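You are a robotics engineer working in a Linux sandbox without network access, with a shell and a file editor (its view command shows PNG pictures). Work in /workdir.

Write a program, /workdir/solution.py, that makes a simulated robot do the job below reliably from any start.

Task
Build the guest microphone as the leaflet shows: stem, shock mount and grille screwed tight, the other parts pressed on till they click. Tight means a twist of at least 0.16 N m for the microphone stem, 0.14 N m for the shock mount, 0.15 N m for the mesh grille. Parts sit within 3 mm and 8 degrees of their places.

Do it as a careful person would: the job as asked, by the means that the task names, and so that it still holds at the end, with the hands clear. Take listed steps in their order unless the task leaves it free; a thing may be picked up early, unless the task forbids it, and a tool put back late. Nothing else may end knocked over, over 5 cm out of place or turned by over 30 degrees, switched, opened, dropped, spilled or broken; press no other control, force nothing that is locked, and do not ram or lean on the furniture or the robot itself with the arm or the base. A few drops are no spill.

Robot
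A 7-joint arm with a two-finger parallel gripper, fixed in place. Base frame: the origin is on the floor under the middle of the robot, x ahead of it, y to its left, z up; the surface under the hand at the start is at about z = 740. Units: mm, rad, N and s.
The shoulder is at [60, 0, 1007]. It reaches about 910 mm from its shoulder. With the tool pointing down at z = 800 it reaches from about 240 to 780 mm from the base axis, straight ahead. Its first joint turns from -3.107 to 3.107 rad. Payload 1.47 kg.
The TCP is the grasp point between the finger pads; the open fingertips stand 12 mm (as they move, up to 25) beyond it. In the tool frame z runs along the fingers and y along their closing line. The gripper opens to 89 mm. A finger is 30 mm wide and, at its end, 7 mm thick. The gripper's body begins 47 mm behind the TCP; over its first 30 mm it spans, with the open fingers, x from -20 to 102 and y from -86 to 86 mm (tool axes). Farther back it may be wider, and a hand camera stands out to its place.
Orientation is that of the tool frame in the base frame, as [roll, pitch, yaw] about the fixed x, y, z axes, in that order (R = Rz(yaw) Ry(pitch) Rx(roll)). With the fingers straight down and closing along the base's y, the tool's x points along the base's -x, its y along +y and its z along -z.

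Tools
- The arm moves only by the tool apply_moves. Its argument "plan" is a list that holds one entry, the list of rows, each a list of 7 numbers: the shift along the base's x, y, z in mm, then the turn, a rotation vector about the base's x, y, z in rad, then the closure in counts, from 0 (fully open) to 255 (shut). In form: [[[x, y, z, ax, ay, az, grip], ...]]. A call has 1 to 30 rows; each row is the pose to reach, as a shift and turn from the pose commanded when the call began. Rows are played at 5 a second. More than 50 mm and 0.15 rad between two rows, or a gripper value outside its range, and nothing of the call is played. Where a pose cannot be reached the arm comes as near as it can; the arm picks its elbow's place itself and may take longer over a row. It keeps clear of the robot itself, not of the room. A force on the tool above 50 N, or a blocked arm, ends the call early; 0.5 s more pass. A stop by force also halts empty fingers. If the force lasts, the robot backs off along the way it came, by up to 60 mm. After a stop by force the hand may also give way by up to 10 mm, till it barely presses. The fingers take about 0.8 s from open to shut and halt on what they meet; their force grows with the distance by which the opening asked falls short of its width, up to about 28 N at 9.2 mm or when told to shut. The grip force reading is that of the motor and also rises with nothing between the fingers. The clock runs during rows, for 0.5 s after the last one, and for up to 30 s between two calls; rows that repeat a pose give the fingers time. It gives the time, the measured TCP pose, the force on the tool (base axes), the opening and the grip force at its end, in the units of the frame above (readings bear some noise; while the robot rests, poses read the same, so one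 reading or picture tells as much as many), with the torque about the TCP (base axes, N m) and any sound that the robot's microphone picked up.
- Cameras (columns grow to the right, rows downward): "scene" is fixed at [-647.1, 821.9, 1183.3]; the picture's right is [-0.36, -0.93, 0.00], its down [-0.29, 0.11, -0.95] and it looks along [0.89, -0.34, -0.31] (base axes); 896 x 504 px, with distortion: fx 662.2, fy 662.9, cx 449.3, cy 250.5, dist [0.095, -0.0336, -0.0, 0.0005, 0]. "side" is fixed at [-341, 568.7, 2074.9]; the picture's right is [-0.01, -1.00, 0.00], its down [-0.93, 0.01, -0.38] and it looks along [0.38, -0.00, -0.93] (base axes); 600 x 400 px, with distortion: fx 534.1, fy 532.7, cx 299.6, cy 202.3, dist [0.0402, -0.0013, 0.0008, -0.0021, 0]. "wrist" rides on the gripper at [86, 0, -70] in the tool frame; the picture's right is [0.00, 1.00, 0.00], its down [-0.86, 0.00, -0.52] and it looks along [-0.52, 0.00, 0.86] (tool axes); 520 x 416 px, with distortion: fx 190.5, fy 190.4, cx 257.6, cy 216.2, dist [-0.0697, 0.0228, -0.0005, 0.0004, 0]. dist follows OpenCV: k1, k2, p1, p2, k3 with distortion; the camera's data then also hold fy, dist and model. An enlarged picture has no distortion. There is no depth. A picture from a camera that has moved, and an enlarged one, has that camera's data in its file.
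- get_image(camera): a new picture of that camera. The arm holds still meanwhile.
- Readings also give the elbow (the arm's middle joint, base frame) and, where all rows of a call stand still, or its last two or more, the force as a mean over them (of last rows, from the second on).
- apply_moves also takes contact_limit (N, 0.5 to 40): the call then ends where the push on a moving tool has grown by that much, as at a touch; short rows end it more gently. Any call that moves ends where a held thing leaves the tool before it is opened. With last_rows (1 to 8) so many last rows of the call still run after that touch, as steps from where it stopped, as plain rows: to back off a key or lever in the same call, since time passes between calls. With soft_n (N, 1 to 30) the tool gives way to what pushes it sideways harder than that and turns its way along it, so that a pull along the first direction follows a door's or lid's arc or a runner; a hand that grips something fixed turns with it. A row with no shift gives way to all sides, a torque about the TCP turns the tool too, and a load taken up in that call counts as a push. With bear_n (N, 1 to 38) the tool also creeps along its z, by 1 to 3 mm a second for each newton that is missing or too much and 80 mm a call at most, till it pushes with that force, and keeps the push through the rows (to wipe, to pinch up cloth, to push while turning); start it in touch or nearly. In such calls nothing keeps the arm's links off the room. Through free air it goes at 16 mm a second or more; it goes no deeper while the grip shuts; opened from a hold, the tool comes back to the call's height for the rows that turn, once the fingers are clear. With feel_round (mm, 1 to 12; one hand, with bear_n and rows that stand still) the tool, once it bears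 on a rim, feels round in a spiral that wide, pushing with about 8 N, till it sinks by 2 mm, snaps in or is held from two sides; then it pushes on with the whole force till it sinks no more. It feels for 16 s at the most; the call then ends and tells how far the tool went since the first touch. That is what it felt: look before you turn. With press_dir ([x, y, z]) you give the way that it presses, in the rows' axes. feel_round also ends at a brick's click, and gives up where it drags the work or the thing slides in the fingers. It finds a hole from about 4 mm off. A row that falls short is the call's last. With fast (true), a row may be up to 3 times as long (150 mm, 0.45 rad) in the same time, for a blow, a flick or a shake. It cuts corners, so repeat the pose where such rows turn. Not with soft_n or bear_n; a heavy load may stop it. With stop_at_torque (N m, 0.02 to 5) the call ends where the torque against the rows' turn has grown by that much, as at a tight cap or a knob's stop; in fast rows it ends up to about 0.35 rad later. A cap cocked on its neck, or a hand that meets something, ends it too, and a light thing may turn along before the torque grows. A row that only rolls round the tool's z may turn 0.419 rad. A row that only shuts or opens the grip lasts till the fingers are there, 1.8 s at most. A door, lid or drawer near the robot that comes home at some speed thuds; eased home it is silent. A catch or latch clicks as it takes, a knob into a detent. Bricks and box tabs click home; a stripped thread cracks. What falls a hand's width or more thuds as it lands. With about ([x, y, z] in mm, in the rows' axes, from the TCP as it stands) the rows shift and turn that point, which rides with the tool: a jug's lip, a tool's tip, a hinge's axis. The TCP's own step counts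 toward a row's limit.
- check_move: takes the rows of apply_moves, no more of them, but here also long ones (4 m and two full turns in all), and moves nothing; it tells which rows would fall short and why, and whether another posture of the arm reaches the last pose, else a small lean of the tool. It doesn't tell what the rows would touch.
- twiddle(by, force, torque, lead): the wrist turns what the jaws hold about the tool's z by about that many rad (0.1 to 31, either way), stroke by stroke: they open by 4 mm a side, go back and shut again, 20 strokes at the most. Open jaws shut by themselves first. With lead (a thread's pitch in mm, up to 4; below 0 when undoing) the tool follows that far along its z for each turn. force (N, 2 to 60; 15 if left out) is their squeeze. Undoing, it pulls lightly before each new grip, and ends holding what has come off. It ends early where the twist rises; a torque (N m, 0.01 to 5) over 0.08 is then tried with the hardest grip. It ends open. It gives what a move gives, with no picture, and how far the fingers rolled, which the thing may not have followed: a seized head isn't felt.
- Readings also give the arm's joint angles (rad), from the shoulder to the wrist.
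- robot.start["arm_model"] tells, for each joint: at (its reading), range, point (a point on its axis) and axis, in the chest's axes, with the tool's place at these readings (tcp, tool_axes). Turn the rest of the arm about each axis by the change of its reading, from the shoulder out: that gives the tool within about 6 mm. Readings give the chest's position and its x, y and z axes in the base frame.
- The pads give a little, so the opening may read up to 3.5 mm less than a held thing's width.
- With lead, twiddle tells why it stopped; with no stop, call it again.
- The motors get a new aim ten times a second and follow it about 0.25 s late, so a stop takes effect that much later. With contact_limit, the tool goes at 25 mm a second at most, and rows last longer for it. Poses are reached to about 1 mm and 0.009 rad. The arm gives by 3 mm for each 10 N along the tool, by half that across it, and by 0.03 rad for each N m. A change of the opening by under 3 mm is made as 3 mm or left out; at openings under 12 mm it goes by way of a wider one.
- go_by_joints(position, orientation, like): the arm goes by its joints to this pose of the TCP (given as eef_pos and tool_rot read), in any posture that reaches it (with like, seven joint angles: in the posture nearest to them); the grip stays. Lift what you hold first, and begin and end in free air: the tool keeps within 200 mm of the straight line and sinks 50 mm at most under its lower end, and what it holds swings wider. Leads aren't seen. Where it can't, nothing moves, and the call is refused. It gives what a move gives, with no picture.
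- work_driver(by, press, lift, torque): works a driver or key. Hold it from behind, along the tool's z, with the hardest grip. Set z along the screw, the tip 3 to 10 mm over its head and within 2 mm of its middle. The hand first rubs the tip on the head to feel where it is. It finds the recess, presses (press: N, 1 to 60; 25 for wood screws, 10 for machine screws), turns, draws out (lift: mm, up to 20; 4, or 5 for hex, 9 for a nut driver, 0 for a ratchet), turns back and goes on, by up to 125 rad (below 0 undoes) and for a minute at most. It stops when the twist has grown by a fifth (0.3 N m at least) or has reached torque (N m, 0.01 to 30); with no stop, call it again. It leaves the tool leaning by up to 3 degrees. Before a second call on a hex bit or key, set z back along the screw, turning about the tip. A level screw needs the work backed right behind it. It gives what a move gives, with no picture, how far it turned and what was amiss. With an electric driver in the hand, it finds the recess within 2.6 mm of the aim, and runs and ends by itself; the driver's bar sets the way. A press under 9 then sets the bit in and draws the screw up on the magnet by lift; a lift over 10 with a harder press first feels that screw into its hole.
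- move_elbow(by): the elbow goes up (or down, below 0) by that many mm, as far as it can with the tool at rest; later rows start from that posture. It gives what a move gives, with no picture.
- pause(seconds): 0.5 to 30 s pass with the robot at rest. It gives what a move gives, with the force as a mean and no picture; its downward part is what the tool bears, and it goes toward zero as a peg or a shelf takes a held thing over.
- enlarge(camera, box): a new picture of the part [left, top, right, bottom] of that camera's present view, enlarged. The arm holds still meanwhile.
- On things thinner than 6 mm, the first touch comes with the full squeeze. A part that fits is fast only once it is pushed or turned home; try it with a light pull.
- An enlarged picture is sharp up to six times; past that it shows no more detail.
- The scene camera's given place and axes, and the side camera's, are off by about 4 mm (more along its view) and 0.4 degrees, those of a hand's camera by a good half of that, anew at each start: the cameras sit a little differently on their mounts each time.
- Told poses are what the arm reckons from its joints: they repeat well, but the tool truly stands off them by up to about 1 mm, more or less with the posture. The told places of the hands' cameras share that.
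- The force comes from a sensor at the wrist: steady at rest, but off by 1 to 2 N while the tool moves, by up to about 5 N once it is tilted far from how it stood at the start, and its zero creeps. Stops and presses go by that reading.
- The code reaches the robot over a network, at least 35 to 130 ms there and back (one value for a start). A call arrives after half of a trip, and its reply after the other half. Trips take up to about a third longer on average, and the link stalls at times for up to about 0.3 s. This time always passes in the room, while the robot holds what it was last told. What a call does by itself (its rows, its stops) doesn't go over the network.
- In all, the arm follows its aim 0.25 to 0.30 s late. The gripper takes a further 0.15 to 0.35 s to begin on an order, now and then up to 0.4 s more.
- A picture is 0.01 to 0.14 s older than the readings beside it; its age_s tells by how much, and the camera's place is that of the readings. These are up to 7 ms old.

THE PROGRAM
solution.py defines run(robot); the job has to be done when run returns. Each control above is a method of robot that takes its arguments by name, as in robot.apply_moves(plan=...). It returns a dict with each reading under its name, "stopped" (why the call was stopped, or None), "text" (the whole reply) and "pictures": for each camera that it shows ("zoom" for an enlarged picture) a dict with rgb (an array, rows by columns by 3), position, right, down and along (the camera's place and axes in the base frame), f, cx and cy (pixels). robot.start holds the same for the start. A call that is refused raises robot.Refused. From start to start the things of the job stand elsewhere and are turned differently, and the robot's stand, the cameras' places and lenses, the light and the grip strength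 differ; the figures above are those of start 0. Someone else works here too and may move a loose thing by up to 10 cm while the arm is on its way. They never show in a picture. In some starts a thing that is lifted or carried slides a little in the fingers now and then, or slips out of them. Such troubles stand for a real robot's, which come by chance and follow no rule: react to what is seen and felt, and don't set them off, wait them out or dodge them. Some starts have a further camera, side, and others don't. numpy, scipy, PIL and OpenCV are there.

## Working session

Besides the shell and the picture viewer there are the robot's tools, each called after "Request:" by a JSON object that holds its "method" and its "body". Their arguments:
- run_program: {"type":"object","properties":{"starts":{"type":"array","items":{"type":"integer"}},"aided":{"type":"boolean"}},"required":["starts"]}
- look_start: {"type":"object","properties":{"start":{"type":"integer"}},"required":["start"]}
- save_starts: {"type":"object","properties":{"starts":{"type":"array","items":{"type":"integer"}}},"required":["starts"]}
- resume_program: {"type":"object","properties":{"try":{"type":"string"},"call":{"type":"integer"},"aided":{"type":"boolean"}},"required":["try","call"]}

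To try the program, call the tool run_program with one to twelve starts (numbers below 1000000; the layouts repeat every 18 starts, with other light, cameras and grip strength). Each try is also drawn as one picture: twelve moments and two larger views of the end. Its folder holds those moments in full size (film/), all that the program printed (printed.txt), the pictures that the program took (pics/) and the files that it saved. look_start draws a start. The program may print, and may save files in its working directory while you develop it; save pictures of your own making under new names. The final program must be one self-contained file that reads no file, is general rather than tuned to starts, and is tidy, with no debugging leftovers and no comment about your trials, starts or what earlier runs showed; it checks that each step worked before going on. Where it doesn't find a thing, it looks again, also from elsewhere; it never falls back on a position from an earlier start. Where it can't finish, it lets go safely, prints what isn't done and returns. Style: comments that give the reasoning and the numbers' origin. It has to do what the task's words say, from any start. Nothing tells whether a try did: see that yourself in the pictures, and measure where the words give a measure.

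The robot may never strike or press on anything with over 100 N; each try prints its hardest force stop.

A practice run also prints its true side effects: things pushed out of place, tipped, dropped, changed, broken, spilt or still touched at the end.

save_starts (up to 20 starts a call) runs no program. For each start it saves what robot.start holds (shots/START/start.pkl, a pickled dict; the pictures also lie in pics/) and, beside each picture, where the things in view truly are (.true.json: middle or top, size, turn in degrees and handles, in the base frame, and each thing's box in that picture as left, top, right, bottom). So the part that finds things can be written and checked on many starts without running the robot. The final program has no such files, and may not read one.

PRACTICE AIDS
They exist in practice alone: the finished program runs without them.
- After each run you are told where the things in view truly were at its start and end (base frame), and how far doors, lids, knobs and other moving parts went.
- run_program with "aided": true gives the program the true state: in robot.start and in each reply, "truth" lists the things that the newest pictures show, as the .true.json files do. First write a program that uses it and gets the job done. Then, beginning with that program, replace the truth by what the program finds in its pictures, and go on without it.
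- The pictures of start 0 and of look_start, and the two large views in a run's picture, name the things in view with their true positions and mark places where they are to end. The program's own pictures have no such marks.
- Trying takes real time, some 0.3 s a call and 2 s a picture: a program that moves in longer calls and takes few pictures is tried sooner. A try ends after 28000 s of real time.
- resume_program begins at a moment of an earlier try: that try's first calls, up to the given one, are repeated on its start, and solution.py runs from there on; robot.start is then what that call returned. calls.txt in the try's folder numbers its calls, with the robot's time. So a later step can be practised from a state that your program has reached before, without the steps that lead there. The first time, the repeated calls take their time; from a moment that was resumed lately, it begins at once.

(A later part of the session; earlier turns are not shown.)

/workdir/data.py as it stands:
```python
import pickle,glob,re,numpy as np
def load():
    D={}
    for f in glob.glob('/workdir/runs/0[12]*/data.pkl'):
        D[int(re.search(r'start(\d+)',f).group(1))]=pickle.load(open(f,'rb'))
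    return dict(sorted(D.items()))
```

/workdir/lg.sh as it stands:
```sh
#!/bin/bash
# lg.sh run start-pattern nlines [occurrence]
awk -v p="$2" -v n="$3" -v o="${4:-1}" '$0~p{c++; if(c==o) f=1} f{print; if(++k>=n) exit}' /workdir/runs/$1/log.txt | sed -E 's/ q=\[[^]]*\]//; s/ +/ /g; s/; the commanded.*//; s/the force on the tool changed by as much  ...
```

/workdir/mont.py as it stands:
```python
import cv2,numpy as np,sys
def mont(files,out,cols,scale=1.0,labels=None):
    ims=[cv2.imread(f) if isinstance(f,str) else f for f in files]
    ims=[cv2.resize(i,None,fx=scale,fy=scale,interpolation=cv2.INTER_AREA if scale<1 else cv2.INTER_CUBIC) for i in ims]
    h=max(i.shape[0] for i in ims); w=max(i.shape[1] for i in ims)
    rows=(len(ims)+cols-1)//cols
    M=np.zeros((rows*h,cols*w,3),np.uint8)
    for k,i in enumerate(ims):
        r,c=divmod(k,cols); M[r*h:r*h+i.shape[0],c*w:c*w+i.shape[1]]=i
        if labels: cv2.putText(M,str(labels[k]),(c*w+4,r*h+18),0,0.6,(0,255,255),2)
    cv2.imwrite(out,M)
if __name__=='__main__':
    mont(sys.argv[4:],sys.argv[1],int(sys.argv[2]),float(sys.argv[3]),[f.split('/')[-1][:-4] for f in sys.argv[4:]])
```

Request:
{"method": "resume_program", "body": {"try": "030_start53", "call": 64, "aided": true}}

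```text
start 53: the program ran to its end; ended at 120 s after 3 calls; force stops 0; side effects: gmic stem is still touched; picture: runs/031_start53/film.png
truly, at the start (base frame, mm): microphone stem middle [70.0, 604.0, 759.0], turned -150.0 degrees; shock mount middle [221.0, 721.0, 766.0], turned -68.0 degrees; microphone body middle [176.0, 434.0, 767.0], turned 119.0 degrees; microphone capsule middle [404.0, 509.0, 757.0], turned 112.0 degrees; mesh grille middle [433.0, 392.0, 769.0], turned -39.0 degrees; foam cover middle [414.0, 203.0, 769.0], turned -58.0 degrees; pop screen middle [110.0, 704.0, 857.0], turned -45.0 degrees; green work board middle [244.0, 499.0, 751.0], turned -45.0 degrees; microphone foot middle [272.0, 527.0, 763.0], turned -45.0 degrees
truly, at the end (base frame, mm): microphone stem middle [292.0, 507.0, 803.0], turned -23.0 degrees; shock mount middle [221.0, 721.0, 766.0], turned -68.0 degrees; microphone body middle [175.0, 437.0, 767.0], turned 114.0 degrees; microphone capsule middle [404.0, 509.0, 757.0], turned 112.0 degrees; mesh grille middle [433.0, 392.0, 769.0], turned -39.0 degrees; foam cover middle [414.0, 203.0, 769.0], turned -58.0 degrees; pop screen middle [110.0, 704.0, 857.0], turned -45.0 degrees; microphone foot middle [273.0, 527.0, 763.0], turned -45.0 degrees; green work board middle [244.0, 499.0, 751.0], turned -45.0 degrees; guest microphone leaflet middle [534.0, 706.0, 873.0], turned -30.0 degrees; purple t-shirt middle [724.0, 354.0, 784.0], its own corners (two of the hem, then the upper outer ends) [[652.0, 415.0, 743.0], [744.0, 360.0, 742.0], [576.0, 320.0, 752.0], [718.0, 445.0, 741.0]], the middle of its top edge [780.0, 254.0, 745.0], 12% lying open
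[308.9, 500.5, 801.6] [-0.4, -0.4, -2.1]
4 116.3 [308.6, 500.4, 796.1] [-1.0, -1.8, 3.6] None
7 118.4 [308.6, 500.3, 796.1] [-0.6, 0.0, 4.6] None
7 120.4 [308.6, 500.3, 796.1] [-0.6, -0.2, 4.9] None
```

Request:
{"method": "resume_program", "body": {"try": "030_start47", "call": 63, "aided": true}}

```text
start 47: the program ran to its end; ended at 122 s after 3 calls; force stops 0; side effects: gmic stem is still touched; picture: runs/032_start47/film.png
truly, at the start (base frame, mm): microphone stem middle [366.0, 98.0, 759.0], turned 115.0 degrees; shock mount middle [325.0, 308.0, 768.0], turned 18.0 degrees; microphone body middle [438.0, -56.0, 767.0], turned -46.0 degrees; microphone capsule middle [302.0, 102.0, 757.0], turned 140.0 degrees; mesh grille middle [528.0, -114.0, 769.0], turned -18.0 degrees; foam cover middle [400.0, -174.0, 775.0], turned 100.0 degrees; pop screen middle [475.0, 320.0, 857.0], turned -90.0 degrees; microphone foot middle [465.0, 80.0, 763.0], turned -90.0 degrees; green work board middle [425.0, 80.0, 751.0], turned -90.0 degrees; guest microphone leaflet middle [711.0, 100.0, 873.0], turned -79.0 degrees
truly, at the end (base frame, mm): microphone stem middle [468.0, 52.0, 810.0], turned -45.0 degrees; shock mount middle [325.0, 308.0, 768.0], turned 18.0 degrees; microphone body middle [435.0, -57.0, 767.0], turned -159.0 degrees; microphone capsule middle [302.0, 102.0, 757.0], turned 140.0 degrees; mesh grille middle [528.0, -114.0, 769.0], turned -18.0 degrees; foam cover middle [400.0, -174.0, 775.0], turned 100.0 degrees; pop screen middle [475.0, 320.0, 857.0], turned -90.0 degrees; microphone foot middle [465.0, 80.0, 763.0], turned -90.0 degrees; green work board middle [425.0, 80.0, 751.0], turned -90.0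 degrees; guest microphone leaflet middle [711.0, 100.0, 873.0], turned -79.0 degrees; purple t-shirt middle [663.0, -361.0, 784.0], its own corners (two of the hem, then the upper outer ends) [[655.0, -268.0, 743.0], [681.0, -372.0, 742.0], [534.0, -281.0, 752.0], [722.0, -293.0, 741.0]], the middle of its top edge [631.0, -472.0, 745.0], 12% lying open
[479.5, 40.8, 801.3] [-4.3, -3.0, 0.1]
4 117.5 [479.4, 40.9, 801.4] [-4.3, -2.7, 0.8] None
7 119.6 [479.5, 40.8, 801.3] [-5.0, -3.2, 5.3] None
7 121.9 [479.6, 40.8, 801.3] [-4.6, -3.0, 5.2] None
```

Request:
{"method": "resume_program", "body": {"try": "030_start51", "call": 175, "aided": true}}

```text
start 51: the program ran to its end; ended at 286 s after 3 calls; force stops 0; side effects: gmic mount is still touched; picture: runs/033_start51/film.png
truly, at the start (base frame, mm): microphone stem middle [218.0, 381.0, 759.0], turned -97.0 degrees; shock mount middle [61.0, 447.0, 768.0], turned -86.0 degrees; microphone body middle [374.0, 328.0, 767.0], turned 42.0 degrees; microphone capsule middle [424.0, 426.0, 757.0], turned 152.0 degrees; mesh grille middle [320.0, 171.0, 769.0], turned 143.0 degrees; foam cover middle [469.0, 380.0, 775.0], turned -129.0 degrees; pop screen middle [110.0, 633.0, 857.0], turned -45.0 degrees; green work board middle [244.0, 428.0, 751.0], turned -45.0 degrees; microphone foot middle [272.0, 456.0, 763.0], turned -45.0 degrees
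truly, at the end (base frame, mm): microphone stem middle [292.0, 436.0, 799.0], turned -147.0 degrees; shock mount middle [292.0, 436.0, 850.0], turned -127.0 degrees; microphone body middle [372.0, 331.0, 767.0], turned 130.0 degrees; microphone capsule middle [424.0, 426.0, 757.0], turned 152.0 degrees; mesh grille middle [320.0, 171.0, 769.0], turned 143.0 degrees; foam cover middle [469.0, 380.0, 775.0], turned -129.0 degrees; pop screen middle [110.0, 633.0, 857.0], turned -45.0 degrees; microphone foot middle [273.0, 456.0, 763.0], turned -45.0 degrees; green work board middle [244.0, 428.0, 751.0], turned -45.0 degrees; guest microphone leaflet middle [535.0, 573.0, 873.0], turned -52.0 degrees
[292.6, 435.9, 866.5] [0.7, -0.2, -0.7]
4 282.3 [293.5, 435.6, 861.4] [0.0, -1.8, 4.1] None
7 284.2 [293.4, 435.4, 861.4] [1.7, 1.9, 3.7] None
7 286.2 [293.5, 435.4, 861.4] [-0.2, 0.9, 6.2] None
```

Request:
{"method": "resume_program", "body": {"try": "029_start50", "call": 89, "aided": true}}

```text
start 50: the program ran to its end; ended at 166 s after 3 calls; force stops 0; side effects: gmic stem is still touched; picture: runs/034_start50/film.png
truly, at the start (base frame, mm): microphone stem middle [319.0, 285.0, 759.0], turned -150.0 degrees; shock mount middle [303.0, 425.0, 768.0], turned -60.0 degrees; microphone body middle [244.0, 167.0, 767.0], turned 175.0 degrees; microphone capsule middle [297.0, 190.0, 757.0], turned 68.0 degrees; mesh grille middle [470.0, -30.0, 769.0], turned -16.0 degrees; foam cover middle [332.0, -50.0, 775.0], turned 32.0 degrees; pop screen middle [425.0, 470.0, 857.0], turned -90.0 degrees; purple t-shirt middle [613.0, -211.0, 784.0], its own corners (two of the hem, then the upper outer ends) [[605.0, -118.0, 743.0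], [631.0, -222.0, 742.0], [484.0, -131.0, 752.0], [672.0, -143.0, 741.0]], the middle of its top edge [581.0, -322.0, 745.0], 12% lying open
truly, at the end (base frame, mm): microphone stem middle [415.0, 202.0, 803.0], turned -62.0 degrees; shock mount middle [303.0, 425.0, 768.0], turned -60.0 degrees; microphone body middle [242.0, 150.0, 767.0], turned -102.0 degrees; microphone capsule middle [297.0, 190.0, 757.0], turned 68.0 degrees; mesh grille middle [470.0, -30.0, 769.0], turned -16.0 degrees; foam cover middle [332.0, -50.0, 775.0], turned 32.0 degrees; pop screen middle [425.0, 470.0, 857.0], turned -90.0 degrees; microphone foot middle [415.0, 230.0, 763.0], turned -90.0 degrees; green work board middle [375.0, 230.0, 751.0], turned -90.0 degrees; guest microphone leaflet middle [723.0, 176.0, 873.0], turned -98.0 degrees; purple t-shirt middle [613.0, -211.0, 784.0], its own corners (two of the hem, then the upper outer ends) [[605.0, -118.0, 743.0], [631.0, -222.0, 742.0], [484.0, -131.0, 752.0], [672.0, -143.0, 741.0]], the middle of its top edge [581.0, -322.0, 745.0], 12% lying open
[424.7, 187.1, 803.3] [-0.1, -0.3, -1.8]
4 162.2 [425.3, 186.7, 796.7] [-1.4, -1.6, 4.9] None
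7 164.3 [425.3, 186.7, 796.7] [0.6, -0.6, 4.1] None
7 166.3 [425.3, 186.7, 796.7] [-0.1, -1.3, 6.9] None
```

```bash
cd /workdir; W=200 ./lg.sh 030_start47 "^pick" 32 | grep -v "^ *#.*n=1 " | cut -c1-200; grep -h "inserted" runs/02[89]*/log.txt runs/030*/log.txt | awk -F= '{printf "%s ",$2}'
```

```text
pick stem cpu=35
approach stem cpu=35
 #45 t=90.2 n=13 [4.67 19.36 -29.82 -0.43 -0.39 -0.6 123.2 ] -> [352.8, 127.1, 835.3] w=45.6 F=[2.2, 1.6, -0.4] Mz=-0.19 
 approach slant=65 lean=33 hold=[-18.13 0 28.12]
 check True 0.45 pic 46 stem c=[367.6 96.1 757.8] tilt=98.0 err=[1.6 -1.9 -1.2] true tilt=96
 #47 t=91.6 n=3 [2.87 -5.08 -8.56 0 0 0 123.2 ] -> [356.2, 122.3, 826.4] w=45.6 F=[2.1, 1.6, -0.4] Mz=-0.18 
 #48 t=94.5 n=3 [11.76 -26.98 -44.95 -0.01 0 0 123.2 ] {'contact_limit': 3.5} -> [367.7, 95.2, 781.5] w=45.6 F=[2.1, 1.7, -0.4] Mz=-0.18 
 #49 t=95.8 n=3 [1.63 -2.84 -5.09 0 0 0 123.2 ] {'contact_limit': 3.5} -> [369.8, 92.3, 776.3] w=45.6 F=[2.2, 1.7, -0.5] Mz=-0.19 
 #51 t=99.2 n=4 [0 0 6 0 0 0 255.] {'contact_limit': 6} -> [369.6, 91.9, 782.2] w=30.0 F=[2.3, 1.9, -2.2] Mz=-0.21 
 #52 t=101.3 n=2 [0.1 0.4 34.2 0 0 0 255 ] {'contact_limit': 8} -> [369.4, 93.4, 816.8] w=30.0 F=[2.3, 1.6, -2.2] Mz=-0.2 
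insert stem cpu=36
 #54 t=108.0 n=28 [108.85 -53.96 31.31 1.41 0.98 0.27 255 ] -> [478.5, 38.6, 847.6] w=30.0 F=[-3.9, -2.8, -1.5] Mz=-0.69 
 hold True H0=0.56 H1=0.57 pic 55 moved [-0.66 -0.84 -0.62 -0.04 -0.14 -0.08] stem c=[465.9 50.1 854.2] tilt=0.1 err=[-1.1 0.1 -1.8] true tilt=2 tool err [-1.3 -0.7 1.5]
 check True 0.76 pic 57 foot c=[466 79.4 763 ] tilt=0.0 err=[1 -0.6 0 ] true tilt=0 yaw=-89.3/-90.0
 check True 0.80 pic 55 foot c=[466.2 79.5 763 ] tilt=0.0 err=[1.2 -0.5 0 ] true tilt=0 yaw=-89.3/-90.0
 #58 t=110.2 n=3 [0.82 1.67 -32.19 0 0 0.02 255 ] -> [478.9, 41.2, 815.3] w=30.0 F=[-4.0, -3.0, -1.7] Mz=-0.71 
 hold True H0=0.59 H1=0.59 pic 59 moved [0.02 -0.31 -0.02 -0.03 -0.13 -0.06] stem c=[465.8 52.3 821.9] tilt=0.2 err=[-1.2 0.3 -2.1] true tilt=2 tool err [-1.5 -0.6 1.8]
 check True 0.41 pic 59 foot c=[465.8 79.5 763 ] tilt=0.0 err=[0.8 -0.5 0 ] true tilt=0 yaw=-89.3/-90.0
 #61 t=112.2 n=3 [0.28 -0.69 -8.96 0 0 0 255 ] -> [479.2, 39.7, 806.9] w=30.0 F=[-4.4, -2.9, -1.5] Mz=-0.75 
 #62 t=113.5 n=3 [-0.02 0.81 -0.56 -0.01 0 -0.01 255 ] -> [479.6, 40.7, 806.4] w=30.0 F=[-4.2, -2.6, -1.7] Mz=-0.7 
 #63 t=115.5 n=13 [-0.42 -0.19 -18.06 0 0 0 255 ] {'contact_limit': 3.5} -> [479.6, 40.8, 801.4] w=30.0 F=[-4.3, -3.0, 0.1] Mz=-0.73 stopped in row 6: TOUCH
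 #64 t=123.2 n=3 [0 0 0 0 0 0 255.] {'bear_n': 8, 'feel_round': 4} -> [476.6, 40.8, 793.8] w=30.0 F=[-4.0, -3.1, 0.8] Mz=-0.69 stopped in row 3: it sank and bears again, or is held from two sides
 #65 t=124.9 n=10 [0 0 6 0 0 0 255.] {'contact_limit': 4.0} -> [476.5, 41.0, 793.8] w=30.0 F=[-4.1, -2.8, -1.1] Mz=-0.69 stopped in row 4: TOUCH
 inserted over_seat=1.4
screw stem cpu=37
 #67 t=127.7 n=4 [45.52 -44.25 29.48 0 0 0 140.39] -> [522.5, -3.6, 823.3] w=39.6 F=[-3.9, -2.7, -0.1] Mz=-0.68 
 #70 t=134.2 n=20 [-59.18 55.61 40.72 -0.8 -0.81 -0.01 134.66] -> [463.2, 52.4, 864.1] w=42.3 F=[0.0, 0.2, -0.1] Mz=0.01 
4.6 3.5 1.4 1.5 2.4 2.0 3.5 4.9 4.2 1.4 1.3 4.0 2.0 0.9 4.3 4.2 1.7 5.9 3.2 2.0 1.6 4.6 4.4 2.4 2.6 3.3 2.0 1.4 3.9 4.6 1.4 1.8 3.6 2.0 1.3 4.0 3.6 5.5 1.2 3.6 2.0 0.2 4.6 3.8 2.1 1.1 3.7 2.0 0.9 3.4 5.3 1.0 1.8 4.3 2.0 1.8 4.0 4.3 1.1 1.8 3.4 2.0 1.0 0.8 5.1 2.1 1.5 3.5 2.0 0.9 5.7 4.0 2.7 1.5 2.6 2.0 0.9 4.6 4.4 2.0 2.0 3.3 2.0 1.4 3.2 4.2 1.1 2.2 2.8 2.0 1.9 4.5 6.7 1.5 1.7 2.9 2.0 1.0 4.3 3.7 2.2 0.7 3.3 2.0 0.6 1.4 4.8 3.4 2.1 4.7 2.0 2.3 5.5 3.4 1.7 1.3 3.6 2.0 2.2 4.2 0.2 6.3 3.8 2.0 0.7 
```

```bash
cd /workdir; for f in runs/02[89]*/log.txt runs/030*/log.txt; do awk '/^advance pop/{f=1} f&&/hold /&&!h{h=1; print substr($0,8,200)} f&&/TOUCH/&&/n=[0-9]+ \[.* 255. *\] ..contact_limit.: 3.5/{c++} /inserted/&&f{print "   touches",c,$0; exit}' $f | sed -E 's/ +/ /g; s/pop screen c=\[[^]]*\]//; s/yaw=[^ ]* //; s/err=\[[^]]*\] //' | tr '\n' ' ' | sed "s#^#${f:5:11} #"; echo; done | grep H0
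```

```text
028_start37 True H0=0.56 H1=0.59 pic 575 moved [ 1.85 0.01 0.61 0.2 -0.02 0.02]  tilt=0.1 true tilt=0 tool err [ 1.9 1.4 -3.1]  touches inserted over_seat=3.5 
028_start42 True H0=0.77 H1=0.77 pic 606 moved [-0.49 -0.67 -0.06 -0.06 -0.08 -0.05]  tilt=0.1 true tilt=0 tool err [-0.2 -1.1 0.8]  touches inserted over_seat=0.9 
028_start44 True H0=0.65 H1=0.67 pic 460 moved [ 1.13 -0.79 0.18 0.27 0.25 -0. ]  tilt=0.3 true tilt=1 tool err [1.8 0.7 0. ]  touches inserted over_seat=1.6 
028_start45 True H0=0.75 H1=0.75 pic 435 moved [ 0.1 0.7 0.25 -0.08 -0.18 0.05]  tilt=0.2 true tilt=0 tool err [0.1 0.2 0.4]  touches inserted over_seat=1.4 
028_start46 True H0=0.66 H1=0.66 pic 438 moved [-0.23 -1.29 -0.01 0.01 -0.07 -0.12]  tilt=0.2 true tilt=0 tool err [ 1. -1. -1.]  touches inserted over_seat=1.3 
028_start48 True H0=0.72 H1=0.72 pic 425 moved [-0.62 -0.56 -0.01 0.02 -0.15 -0.04]  tilt=0.4 true tilt=0 tool err [-0.4 0.3 1.4]  touches inserted over_seat=0.2 
029_start49 True H0=0.74 H1=0.74 pic 457 moved [-0.28 -0.91 0.04 0.32 -0.11 -0.04]  tilt=0.7 true tilt=1 tool err [0.6 0.3 0.8]  touches inserted over_seat=0.9 
029_start50 True H0=0.60 H1=0.59 pic 426 moved [ 0.11 -0.03 0.12 -0.15 -0.07 -0.07]  tilt=0.3 true tilt=1 tool err [-0.3 -0. -0.3]  touches inserted over_seat=1.8 
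029_start52 True H0=0.70 H1=0.72 pic 472 moved [-0.24 1. 0.15 -0.27 -0.22 0.02]  tilt=0.3 true tilt=0 tool err [-0.8 -0.5 0.4]  touches inserted over_seat=1.0 
029_start54 True H0=0.71 H1=0.71 pic 403 moved [ 0.28 -1.22 0.19 0.37 -0.1 -0.14]  tilt=0.5 true tilt=1 tool err [ 1.7 0.1 -0.8]  touches inserted over_seat=0.9 
029_start56 True H0=0.74 H1=0.74 pic 417 moved [ 0.39 1.17 0.3 -0.24 -0.15 0.14]  tilt=0.4 true tilt=1 tool err [ 0.6 -0.6 0.2]  touches inserted over_seat=0.9 
030_start39 True H0=0.57 H1=0.57 pic 376 moved [ 0.45 0.57 0.24 -0.11 -0.02 0.02]  tilt=0.2 true tilt=0 tool err [ 0. -0.2 -0.6]  touches inserted over_seat=1.4 
030_start40 True H0=0.73 H1=0.73 pic 432 moved [ 0.31 1.01 0.14 -0.1 -0.01 0.06]  tilt=0.1 true tilt=0 tool err [ 0.8 0.2 -0.3]  touches inserted over_seat=1.9 
030_start41 True H0=0.71 H1=0.73 pic 431 moved [-0.21 0.22 0.25 -0.15 -0.31 -0.02]  tilt=0.1 true tilt=0 tool err [ 1.6 -1.3 -0.6]  touches inserted over_seat=1.0 
030_start43 True H0=0.71 H1=0.72 pic 474 moved [ 0.3 -0.92 0.19 0.32 -0.08 -0.14]  tilt=0.7 true tilt=1 tool err [1.5 0.9 0.2]  touches inserted over_seat=0.6 
030_start47 True H0=0.64 H1=0.63 pic 385 moved [ 0.12 -0.95 0.2 0.19 -0.14 -0.01]  tilt=0.5 true tilt=1 tool err [ 1.1 0.8 -0.6]  touches inserted over_seat=2.3 
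030_start51 True H0=0.60 H1=0.62 pic 510 moved [4.03 0.28 1.93 0.02 0.05 0.03]  tilt=0.1 true tilt=1 tool err [ 3.3 0.2 -7.5] 
030_start53 True H0=0.72 H1=0.72 pic 420 moved [ 0.47 -0.32 0.11 0.05 0.04 -0.05]  tilt=0.1 true tilt=0 tool err [ 0.8 -0.1 0.8]  touches inserted over_seat=0.7 
```

```bash
cd /workdir; tail -n +645 runs/030_start51/log.txt | grep "spot\|inspect [TF]" | cut -c1-150 | head -14; ls runs/030_start51/o | sed -n '150,175p' | tr '\n' ' '; cat t14.py | head -40; cat dev.py
```

```text
  spot 0.77 0.77 microphone foot c=[278.  452.8 763. ] tilt=0.0 err=[-0.  -1.2  0. ] true tilt=0 yaw=-49.8/-49.0
  spot 0.01 0.37 pop screen None
  inspect False 0.20 pop screen c=[442. 286. 857.] tilt=0.3 err=[  13. -120.  106.] true tilt=92 yaw=-79.6/45.0
  spot 0.93 0.93 microphone foot c=[278.  452.8 763. ] tilt=0.0 err=[-0.  -1.2  0. ] true tilt=0 yaw=-49.8/-49.0
  spot 0.37 0.93 pop screen None
  inspect False 0.00 pop screen c=[247.  489.5 878.5] tilt=0.0 err=[-182.    83.5  127.5] true tilt=92 yaw=-49.8/45.0
  spot 0.90 0.90 microphone foot c=[278.  452.8 763. ] tilt=0.0 err=[-0.  -1.2  0. ] true tilt=0 yaw=-49.8/-49.0
  spot 0.34 0.90 pop screen None
  spot 0.81 0.81 microphone foot c=[278.  452.8 763. ] tilt=0.0 err=[-0.  -1.2  0. ] true tilt=0 yaw=-49.8/-49.0
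  spot 0.38 0.81 pop screen None
  spot 1.00 0.98 microphone foot c=[278.  452.8 763. ] tilt=0.0 err=[-0.  -1.2  0. ] true tilt=0 yaw=-49.8/-49.0
  spot 0.37 1.00 pop screen None
  spot 0.77 0.77 microphone foot c=[278.  452.8 763. ] tilt=0.0 err=[-0.  -1.2  0. ] true tilt=0 yaw=-49.8/-49.0
  spot 0.34 0.77 pop screen None
0549_survey.jpg 0551_check.jpg 0551_hold.jpg 0551_hold.pkl 0551_survey.jpg 0552_hold.jpg 0552_survey.jpg 0584_hold.jpg 0584_hold.pkl 0584_survey.jpg 0592_survey.jpg 0593_survey.jpg 0596_survey.jpg 0597_survey.jpg 0600_survey.jpg 0601_survey.jpg 0604_survey.jpg 0605_clutter.jpg 0605_survey.jpg 0608_inspect.jpg 0608_survey.jpg 0611_inspect.jpg 0611_survey.jpg 0614_inspect.jpg 0614_survey.jpg 0617_survey.jpg # offline survey: time and memory
from dev import *
import sys,resource,tracemalloc,re
def wide(n):
    f=glob.glob(f'/workdir/runs/0[12]*_start{n}/data.pkl')[0]; d=pickle.load(open(f,'rb'))
    return d['shots'][-1]['truth'],[s['pic'] for s in d['shots'] if s['tag']=='wide']
C=pickle.load(open('cal.pkl','rb'))
def survey(n,mem=False):
    tr,pics=wide(n)
    W=[View(p) for p in pics]
    tint=np.median(np.concatenate([v.tones[v.green] for v in W]),0)
    for v in W: v.tint=tint; v.frame=v.frame@C[n]
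    room=Room(); b=tr['green work board']; room.board.pose=pose((*b['centre'][:2],740),UP*np.radians(b['yaw']))
    e=Eyes.__new__(Eyes); e.room=room; e.correction=None
    class A: held=None
    e.arm=A
    if mem:
        sp=Eyes.spot
        def spot(s,t,*a):
            tracemalloc.reset_peak(); t0=time.time(); r=sp(s,t,*a); print(t.name,[x>>20 for x in tracemalloc.get_traced_memory()],round(time.time()-t0,1)); return r
        Eyes.spot=spot
    t0=time.time(); e.sort_out(W)
    return tr,room,time.time()-t0
if __name__=='__main__':
    if sys.argv[1]=='mem':
        print(resource.getrusage(0).ru_maxrss>>10); tracemalloc.start(); survey(24,True); print(tracemalloc.get_traced_memory()[1]>>20,resource.getrusage(0).ru_maxrss>>10)
    else:
        for n in sorted(C)[int(sys.argv[1])::2]:
            tr,room,t=survey(n)
            print(n,f'{t:.0f}s',' '.join(f"{p.name[-4:]} {'NONE' if p.pose is None else round(length(p.centre-tr[p.name]['centre']))}/{0 if p.pose is None else round(np.degrees(tilt_of(p.pose))-tr[p.name]['tilt'])}" for p in [room.foot,room.leaflet,*room.parts] if p.name in tr),flush=True)
import glob,time,pickle
exec(''.join(open(f).read() for f in sorted(glob.glob('/workdir/'+__import__('os').environ.get('SRC','src')+'/[a-z]_*.py'))))
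from data import load
from mont import mont
np.set_printoptions(precision=2,suppress=True,linewidth=170)
def draw(view,rgb,things,others=(),scale=1):
    im=cv2.resize((255*(rgb[:,:,::-1]/255)**0.75).astype(np.uint8),None,fx=scale,fy=scale,interpolation=cv2.INTER_CUBIC)
    for t in things:
        if t.pose is None: continue
        c=visible_edges(t,view,others)
        for u in (view.pixels(carry(t.pose,t.shape.edges[c]))+0.5)*scale-0.5:
            if np.abs(u).max()<5000: cv2.circle(im,tuple((u*8).round().astype(int)),6,(0,0,255),-1,cv2.LINE_AA,3)
    return im
SH={'microphone stem':STEM_SHAPE,'shock mount':MOUNT_SHAPE,'microphone body':BODY_SHAPE,'microphone capsule':CAPSULE_SHAPE,'mesh grille':GRILLE_SHAPE,'foam cover':FOAM_SHAPE,'pop screen':SCREEN_SHAPE,'microphone foot':FOOT_SHAPE}
```

```bash
cd /workdir; cp -r src src_bak5; for r in 030_start53 029_start52; do echo == $r; W=165 ./lg.sh $r "^insert foam" 64 | grep -v "check True.* \(foot\|body\|capsule\)" | sed -E 's/ t=[0-9.]+//; s/ Mz=[^ ]+//' | awk '/^advance pop/{exit} {print}' | head -48; done
```

```text
== 030_start53
insert foam cover cpu=56
 #368 n=15 [-122.91 303.19 234.7 0.02 -0.01 0.55 111.74] -> [291.9, 505.3, 1064.9] w=50.4 F=[0.0, -0.2, 0.0] 
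 hold True H0=0.69 H1=0.74 pic 369 moved [-0.41 0.42 -0.38 -0.03 0.03 0 ] foam cover c=[291.6 504.7 1041.5] tilt=0.2 err=[0.6 -0.3 -1.5] true tilt=1 tool err [0.3 0.
 check False 0.29 pic 369 body c=[290.4 503.6 889.5] tilt=0.0 err=[-1.6 -2.4 -0.5] true tilt=0
 check False 0.00 pic 369 capsule c=[290.4 503.6 940 ] tilt=0.0 err=[-1.6 -2.4 0 ] true tilt=0
 check True 0.49 pic 369 mesh grille c=[291.9 504.5 944.5] tilt=0.0 err=[-0.1 -1.5 -0.5] true tilt=0
 #372 n=3 [0.2 -0.14 -32.88 0 0 0 111.74] -> [292.5, 505.1, 1032.0] w=50.4 F=[-0.4, 0.1, -0.1] stopped in row 3: the held thing left the tool
SETBACK in insert: the pads no longer feel it
SETBACK in advance: the pads no longer feel it
back_off cpu=57
 #373 n=4 [0.03 0 6 0 0 0 111.74] {'contact_limit': 6} -> [292.2, 504.7, 1038.0] w=50.4 F=[-0.4, 0.0, 0.0] 
 #374 n=2 [0.49 0.38 34 0 0 0 111.74] {'contact_limit': 8} -> [293.2, 505.4, 1072.1] w=50.4 F=[-0.2, 0.0, -0.1] 
 hold True H0=0.68 H1=0.71 pic 375 moved [0.63 -0.07 0.58 0 -0.01 0 ] foam cover c=[293.4 505.2 1048.2] tilt=0.2 err=[1.4 0.2 -0.8] true tilt=1 tool err [1.2 0.6 0.9
advance foam cover cpu=57
insert foam cover cpu=57
 #377 n=3 [-1.59 -0.64 -6.5 0 0 0 111.74] -> [291.6, 504.8, 1066.1] w=50.4 F=[0.1, -0.3, 0.1] 
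 hold True H0=0.65 H1=0.67 pic 378 moved [0.01 0.02 0.02 -0.01 -0.02 0 ] foam cover c=[291.8 504.6 1042.1] tilt=0.2 err=[1.8 0.6 -0.9] true tilt=1 tool err [1.8 0.5 
 check False 0.28 pic 378 body c=[290.5 503.6 889.5] tilt=0.0 err=[-1.5 -2.4 -0.5] true tilt=0
 check False 0.00 pic 378 capsule c=[290.5 503.6 940 ] tilt=0.0 err=[-1.5 -2.4 0 ] true tilt=0
 check True 0.48 pic 378 mesh grille c=[291.9 504.5 944.5] tilt=0.0 err=[-0.1 -1.5 -0.5] true tilt=0
 #381 n=3 [0.04 -0.04 -33.48 0 0 0 111.74] -> [291.1, 504.9, 1032.1] w=50.4 F=[-0.2, -0.3, 0.1] 
 hold True H0=0.57 H1=0.61 pic 382 moved [0.16 0.03 0.15 -0.01 -0.02 0 ] foam cover c=[291.7 504.7 1008 ] tilt=0.3 err=[1.7 0.7 -1 ] true tilt=1 tool err [1.8 0.3 1 
 check False 0.00 pic 382 capsule c=[292.1 504.5 940 ] tilt=0.0 err=[0.1 -1.5 0 ] true tilt=0
 check True 0.46 pic 382 mesh grille c=[292.5 504.7 944.5] tilt=0.0 err=[0.5 -1.3 -0.5] true tilt=0
 #384 n=3 [1 -0.08 -8.33 0 0 0 111.74] -> [292.9, 504.3, 1023.5] w=50.4 F=[0.1, -0.5, 0.1] 
 #385 n=3 [-0.8 0.52 0.27 0 0 0 111.74] -> [291.4, 504.8, 1023.4] w=50.4 F=[-0.3, 0.0, 0.3] 
 #386 n=17 [0.7 0.02 -16.63 0 0 0.01 111.74] {'contact_limit': 2.5} -> [291.5, 505.3, 1018.3] w=50.4 F=[-0.5, 0.1, 0.8] stopped in row 9: TOUCH
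 TRUTH foam cover [291.0, 505.0, 996.0] -> [292.0, 506.0, 955.0] tilt 0 at #387
 #387 n=1 [0 0 0 0 0 0 60.17] -> [291.6, 505.3, 1018.4] w=68.4 F=[-0.2, 0.0, 0.1] 
 #388 n=4 [-0.67 -0.13 70 0 0 0 60.17] -> [290.7, 505.5, 1088.4] w=68.4 F=[-0.1, 0.1, 0.0] 
 inserted over_seat=2.0
press foam cover cpu=58
 #389 n=1 [0 0 0 0 0 0 255.] -> [290.9, 505.4, 1088.3] w=0.0 F=[-0.2, -0.4, -0.1] 
 #391 n=4 [1.65 -0.72 -9.54 0 0.01 -0.18 255 ] -> [292.5, 504.5, 1078.9] w=0.0 F=[-0.3, -0.2, 0.1] 
 check True 0.85 pic 392 foam cover c=[293.1 504.9 954.1] tilt=0.2 err=[1.1 -1.1 -0.9] true tilt=0
 #393 n=4 [0.54 0.39 -64.14 0 0 0 255 ] {'contact_limit': 3.5} -> [293.1, 504.9, 1014.5] w=0.0 F=[-0.4, -0.4, 0.2] 
 #394 n=8 [-0.06 -0.01 -11.7 0 -0.01 0 255 ] {'contact_limit': 3.5} -> [292.6, 505.4, 1008.0] w=0.0 F=[-0.4, -0.2, 1.6] stopped in row 8: TOUCH
 #395 n=7 [0 0 0 0 0 0 255.] {'bear_n': 6, 'soft_n': 1} -> [292.8, 505.6, 1006.9] w=0.0 F=[-0.6, -1.0, 6.2] snap 
 #396 n=10 [0 0 4.5 0 0 0 255 ] {'contact_limit': 3.0} -> [292.7, 505.3, 1007.0] w=0.0 F=[-0.3, -0.2, 0.6] 
 #397 n=4 [0 0 70 0 0 0 255.] -> [292.7, 505.0, 1077.4] w=0.0 F=[-0.2, -0.1, 0.1] 
 check True 0.83 pic 398 foam cover c=[292.6 504.9 952.9] tilt=0.2 err=[0.6 -1.1 -1.1] true tilt=0
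== 029_start52
insert foam cover cpu=94
 #360 n=14 [-211.06 202.55 231.34 -0.04 -0.09 0.51 111.74] -> [328.6, 472.3, 1064.2] w=50.4 F=[-0.2, -0.2, -0.2] 
 hold True H0=0.68 H1=0.68 pic 361 moved [0.36 0.51 0.35 -0.07 -0.03 0.01] foam cover c=[329 472.4 1040.7] tilt=0.4 err=[0 1.4 -1.3] true tilt=1 tool err [1.4 -0.3 1
 check False 0.00 pic 361 capsule c=[329.2 472 940 ] tilt=0.0 err=[1.2 0 0 ] true tilt=0
 check True 0.59 pic 361 mesh grille c=[329.2 472.3 944.5] tilt=0.0 err=[1.2 0.3 -0.5] true tilt=0
 #364 n=3 [0.15 -0.21 -32.01 0.01 -0.01 0 111.74] -> [330.0, 471.7, 1032.2] w=50.4 F=[-0.1, -0.3, -0.7] 
 hold True H0=0.66 H1=0.66 pic 365 moved [-0.29 -0.03 -0.26 -0.01 -0.01 -0.01] foam cover c=[330.5 471.8 1008.9] tilt=0.4 err=[1.5 0.8 -1.1] true tilt=1 tool err [1.
 check False 0.00 pic 365 capsule c=[329.5 472.4 940 ] tilt=0.0 err=[1.5 0.4 0 ] true tilt=0
 check True 0.47 pic 365 mesh grille c=[329.4 472.3 944.5] tilt=0.0 err=[1.4 0.3 -0.5] true tilt=0
 #367 n=3 [-1.03 0.64 -9.28 0 0 0.01 111.74] -> [328.7, 472.6, 1023.0] w=50.4 F=[-0.2, -0.6, -0.5] 
 #368 n=3 [0.27 -0.26 -0.08 0 0 0 111.74] -> [328.6, 472.5, 1023.2] w=50.4 F=[-0.2, -0.5, -0.5] 
 #369 n=18 [0.37 -0.16 -17.28 0 0 0 111.74] {'contact_limit': 2.5} -> [329.1, 471.9, 1016.9] w=50.7 F=[0.1, -0.1, 2.4] stopped in row 9: the held th
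 TRUTH foam cover [329.0, 470.0, 996.0] -> [327.0, 467.0, 983.0] tilt 10 at #370
 #370 n=1 [0 0 0 0 0 0 60.17] -> [329.2, 471.6, 1016.7] w=67.6 F=[-0.1, 0.1, -0.5] 
 #371 n=4 [0.27 0.09 70 0 0 0 60.17] -> [329.3, 471.5, 1087.2] w=67.6 F=[-0.2, -0.1, -0.6] 
 inserted over_seat=2.0
press foam cover cpu=95
 #372 n=1 [0 0 0 0 0 0 255.] -> [329.5, 471.5, 1087.1] w=0.0 F=[-0.2, -0.1, -0.5] 
 #374 n=4 [-0.12 0.8 -8.34 0 0 -0.18 255 ] -> [329.8, 472.7, 1078.4] w=0.0 F=[-0.4, -0.6, -0.6] 
 check False 0.19 pic 375 foam cover c=[329.4 472.3 955.1] tilt=0.0 err=[2.4 3.3 -24.9] true tilt=8
SETBACK in press: it is not to be seen on its place
SETBACK in advance: it is not to be seen on its place
back_off cpu=95
 #376 n=1 [0 0 0 0 0 0 220.62] -> [329.7, 472.7, 1078.3] w=12.0 F=[-0.1, -0.6, -0.4] 
 #377 n=3 [-0.01 -0.09 45 0 0 0 220.62] {'contact_limit': 10} -> [329.1, 473.1, 1122.9] w=12.0 F=[-0.1, -0.7, -0.4] 
advance foam cover cpu=95
inspect foam cover cpu=95
 #379 n=5 [97.38 -73.71 34.79 0 0 -0.13 220.62] -> [427.0, 398.6, 1158.3] w=12.0 F=[-0.2, -0.2, -0.2] 
 #382 n=11 [-135.36 137.4 -11.18 0 0 1.04 220.62] -> [290.7, 536.6, 1147.3] w=12.0 F=[-0.4, -0.5, -0.1] 
 #385 n=8 [-11.13 -150.06 11.72 0.29 -0.35 0.51 220.62] -> [280.6, 386.1, 1159.2] w=12.0 F=[0.3, 0.2, -0.8] 
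 on_seat True [0.65 0.64 0.64 0.66 0.64 0.16 0.27 0.24 0.15 0.2 0.23 0.16]
 inspect True 1.22 foam cover c=[328.4 469.2 978.2] tilt=7.9 err=[1.4 0.2 -1.8] true tilt=8
press foam cover cpu=97
 #387 n=1 [0 0 0 0 0 0 255.] -> [280.1, 386.1, 1159.0] w=0.0 F=[0.2, -0.2, -0.6] 
 #389 n=6 [50.05 86.61 -56.89 -0.38 0.23 0.13 255 ] -> [330.3, 472.6, 1101.6] w=0.0 F=[-0.2, -0.3, -0.6] 
 check True 0.81 pic 390 foam cover c=[328 469.4 978.3] tilt=8.1 err=[1 0.4 -1.7] true tilt=8
SETBACK in press: it does not sit on its place
SETBACK in advance: it does not sit on its place
back_off cpu=97
 #391 n=1 [0 0 0 0 0 0 220.62] -> [330.5, 472.6, 1101.6] w=12.0 F=[-0.1, -0.4, -0.7] 
 #392 n=3 [-0.22 -0.18 45 0 0 0 220.62] {'contact_limit': 10} -> [330.1, 472.4, 1146.7] w=12.0 F=[0.1, -0.4, -0.7] 
advance foam cover cpu=97
inspect foam cover cpu=97
 #394 n=4 [-21.78 7.53 -61.95 0 0.01 -0.13 220.62] -> [308.8, 480.4, 1084.4] w=12.0 F=[-0.4, -0.6, -0.4] 
 #397 n=11 [100.28 -48.47 7.48 0 -0.01 -1.05 220.62] -> [409.2, 431.3, 1092.3] w=12.0 F=[-0.1, -0.6, -0.5] 
 #400 n=8 [-85.73 -109.06 -37.34 0.43 -0.16 -0.51 220.62] -> [323.3, 322.3, 1055.2] w=12.0 F=[0.2, -0.7, -0.5] 
 on_seat True [0.65 0.61 0.61 0.62 0.6 0.62 0.2 0.19 0.18 0.17 0.17 0.15]
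 inspect True 1.22 foam cover c=[328 469.5 977.9] tilt=8.1 err=[1 0.5 -2.1] true tilt=8
```

```bash
cd /workdir; cat > solution.py <<'E'
def run(robot):
    def show(tag,r):
        t=[t for t in r['truth'] if t['name']=='foam cover']
        print(tag, r['time_s'], r['eef_pos'], r['force'], (r['stopped'] or '')[:30], r.get('heard'), t and (t[0]['centre'],t[0]['tilt']))
    show('start',robot.start)
    show('shut',robot.apply_moves(plan=[[[0,0,0,0,0,0,255]]]))
    show('down',robot.apply_moves(plan=[[[0,0,-20,0,0,0,255]],][:1]+[] if 0 else [[[0,0,-20,0,0,0,255],[0,0,-40,0,0,0,255]]]))
    show('feel',robot.apply_moves(plan=[[[0,0,-1.5*k,0,0,0,255] for k in range(1,27)]],contact_limit=3.5))
    for f in (3,6,6):
        show(f,robot.apply_moves(plan=[[[0,0,0,0,0,0,255]]*7], bear_n=f, soft_n=1, press_dir=[0,0,-1]))
E
```

```text
(no output)
```

Request:
{"method": "resume_program", "body": {"try": "029_start52", "call": 371, "aided": true}}

```text
start 52: the program ran to its end; ended at 650 s after 6 calls; force stops 0; side effects: gmic foam is still touched; picture: runs/035_start52/film.png
truly, at the start (base frame, mm): microphone stem middle [155.0, 540.0, 759.0], turned -116.0 degrees; shock mount middle [124.0, 456.0, 768.0], turned -22.0 degrees; microphone body middle [458.0, 405.0, 767.0], turned -115.0 degrees; microphone capsule middle [209.0, 440.0, 757.0], turned -24.0 degrees; mesh grille middle [450.0, 321.0, 769.0], turned -118.0 degrees; foam cover middle [537.0, 270.0, 772.0], turned 37.0 degrees; pop screen middle [145.0, 668.0, 857.0], turned -45.0 degrees
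truly, at the end (base frame, mm): microphone stem middle [328.0, 472.0, 799.0], turned -60.0 degrees; shock mount middle [328.0, 472.0, 846.0], turned -41.0 degrees; microphone body middle [328.0, 472.0, 890.0], turned -28.0 degrees; microphone capsule middle [328.0, 472.0, 940.0], turned -31.0 degrees; mesh grille middle [328.0, 472.0, 945.0], turned -92.0 degrees; foam cover middle [328.0, 472.0, 953.0], turned 62.0 degrees; pop screen middle [145.0, 668.0, 857.0], turned -45.0 degrees; microphone foot middle [309.0, 491.0, 763.0], turned -45.0 degrees; green work board middle [280.0, 463.0, 751.0], turned -45.0 degrees; guest microphone leaflet middle [556.0, 622.0, 873.0], turned -36.0 degrees
start 635.5 [329.3, 471.4, 1086.8] [-0.2, -0.1, -0.6]  None ([327.0, 469.0, 980.0], 8)
shut 637.3 [329.5, 471.4, 1086.8] [-0.1, -0.1, -0.6]  None ([327.0, 469.0, 980.0], 8)
down 638.3 [329.7, 471.6, 1047.4] [-0.5, -0.5, 0.1]  None ([327.0, 469.0, 980.0], 8)
feel 644.1 [329.6, 472.1, 1008.2] [-0.3, -0.4, -0.4]  None ([328.0, 471.0, 955.0], 0)
3 646.1 [329.4, 472.2, 1008.0] [0.0, -0.4, 2.4]  None ([328.0, 471.0, 955.0], 0)
6 648.1 [329.8, 472.8, 1006.8] [-0.7, -1.4, 7.0]  snap ([329.0, 472.0, 953.0], 0)
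6 650.2 [329.3, 472.8, 1006.8] [0.0, 0.2, 5.4]  None ([328.0, 472.0, 953.0], 0)
```

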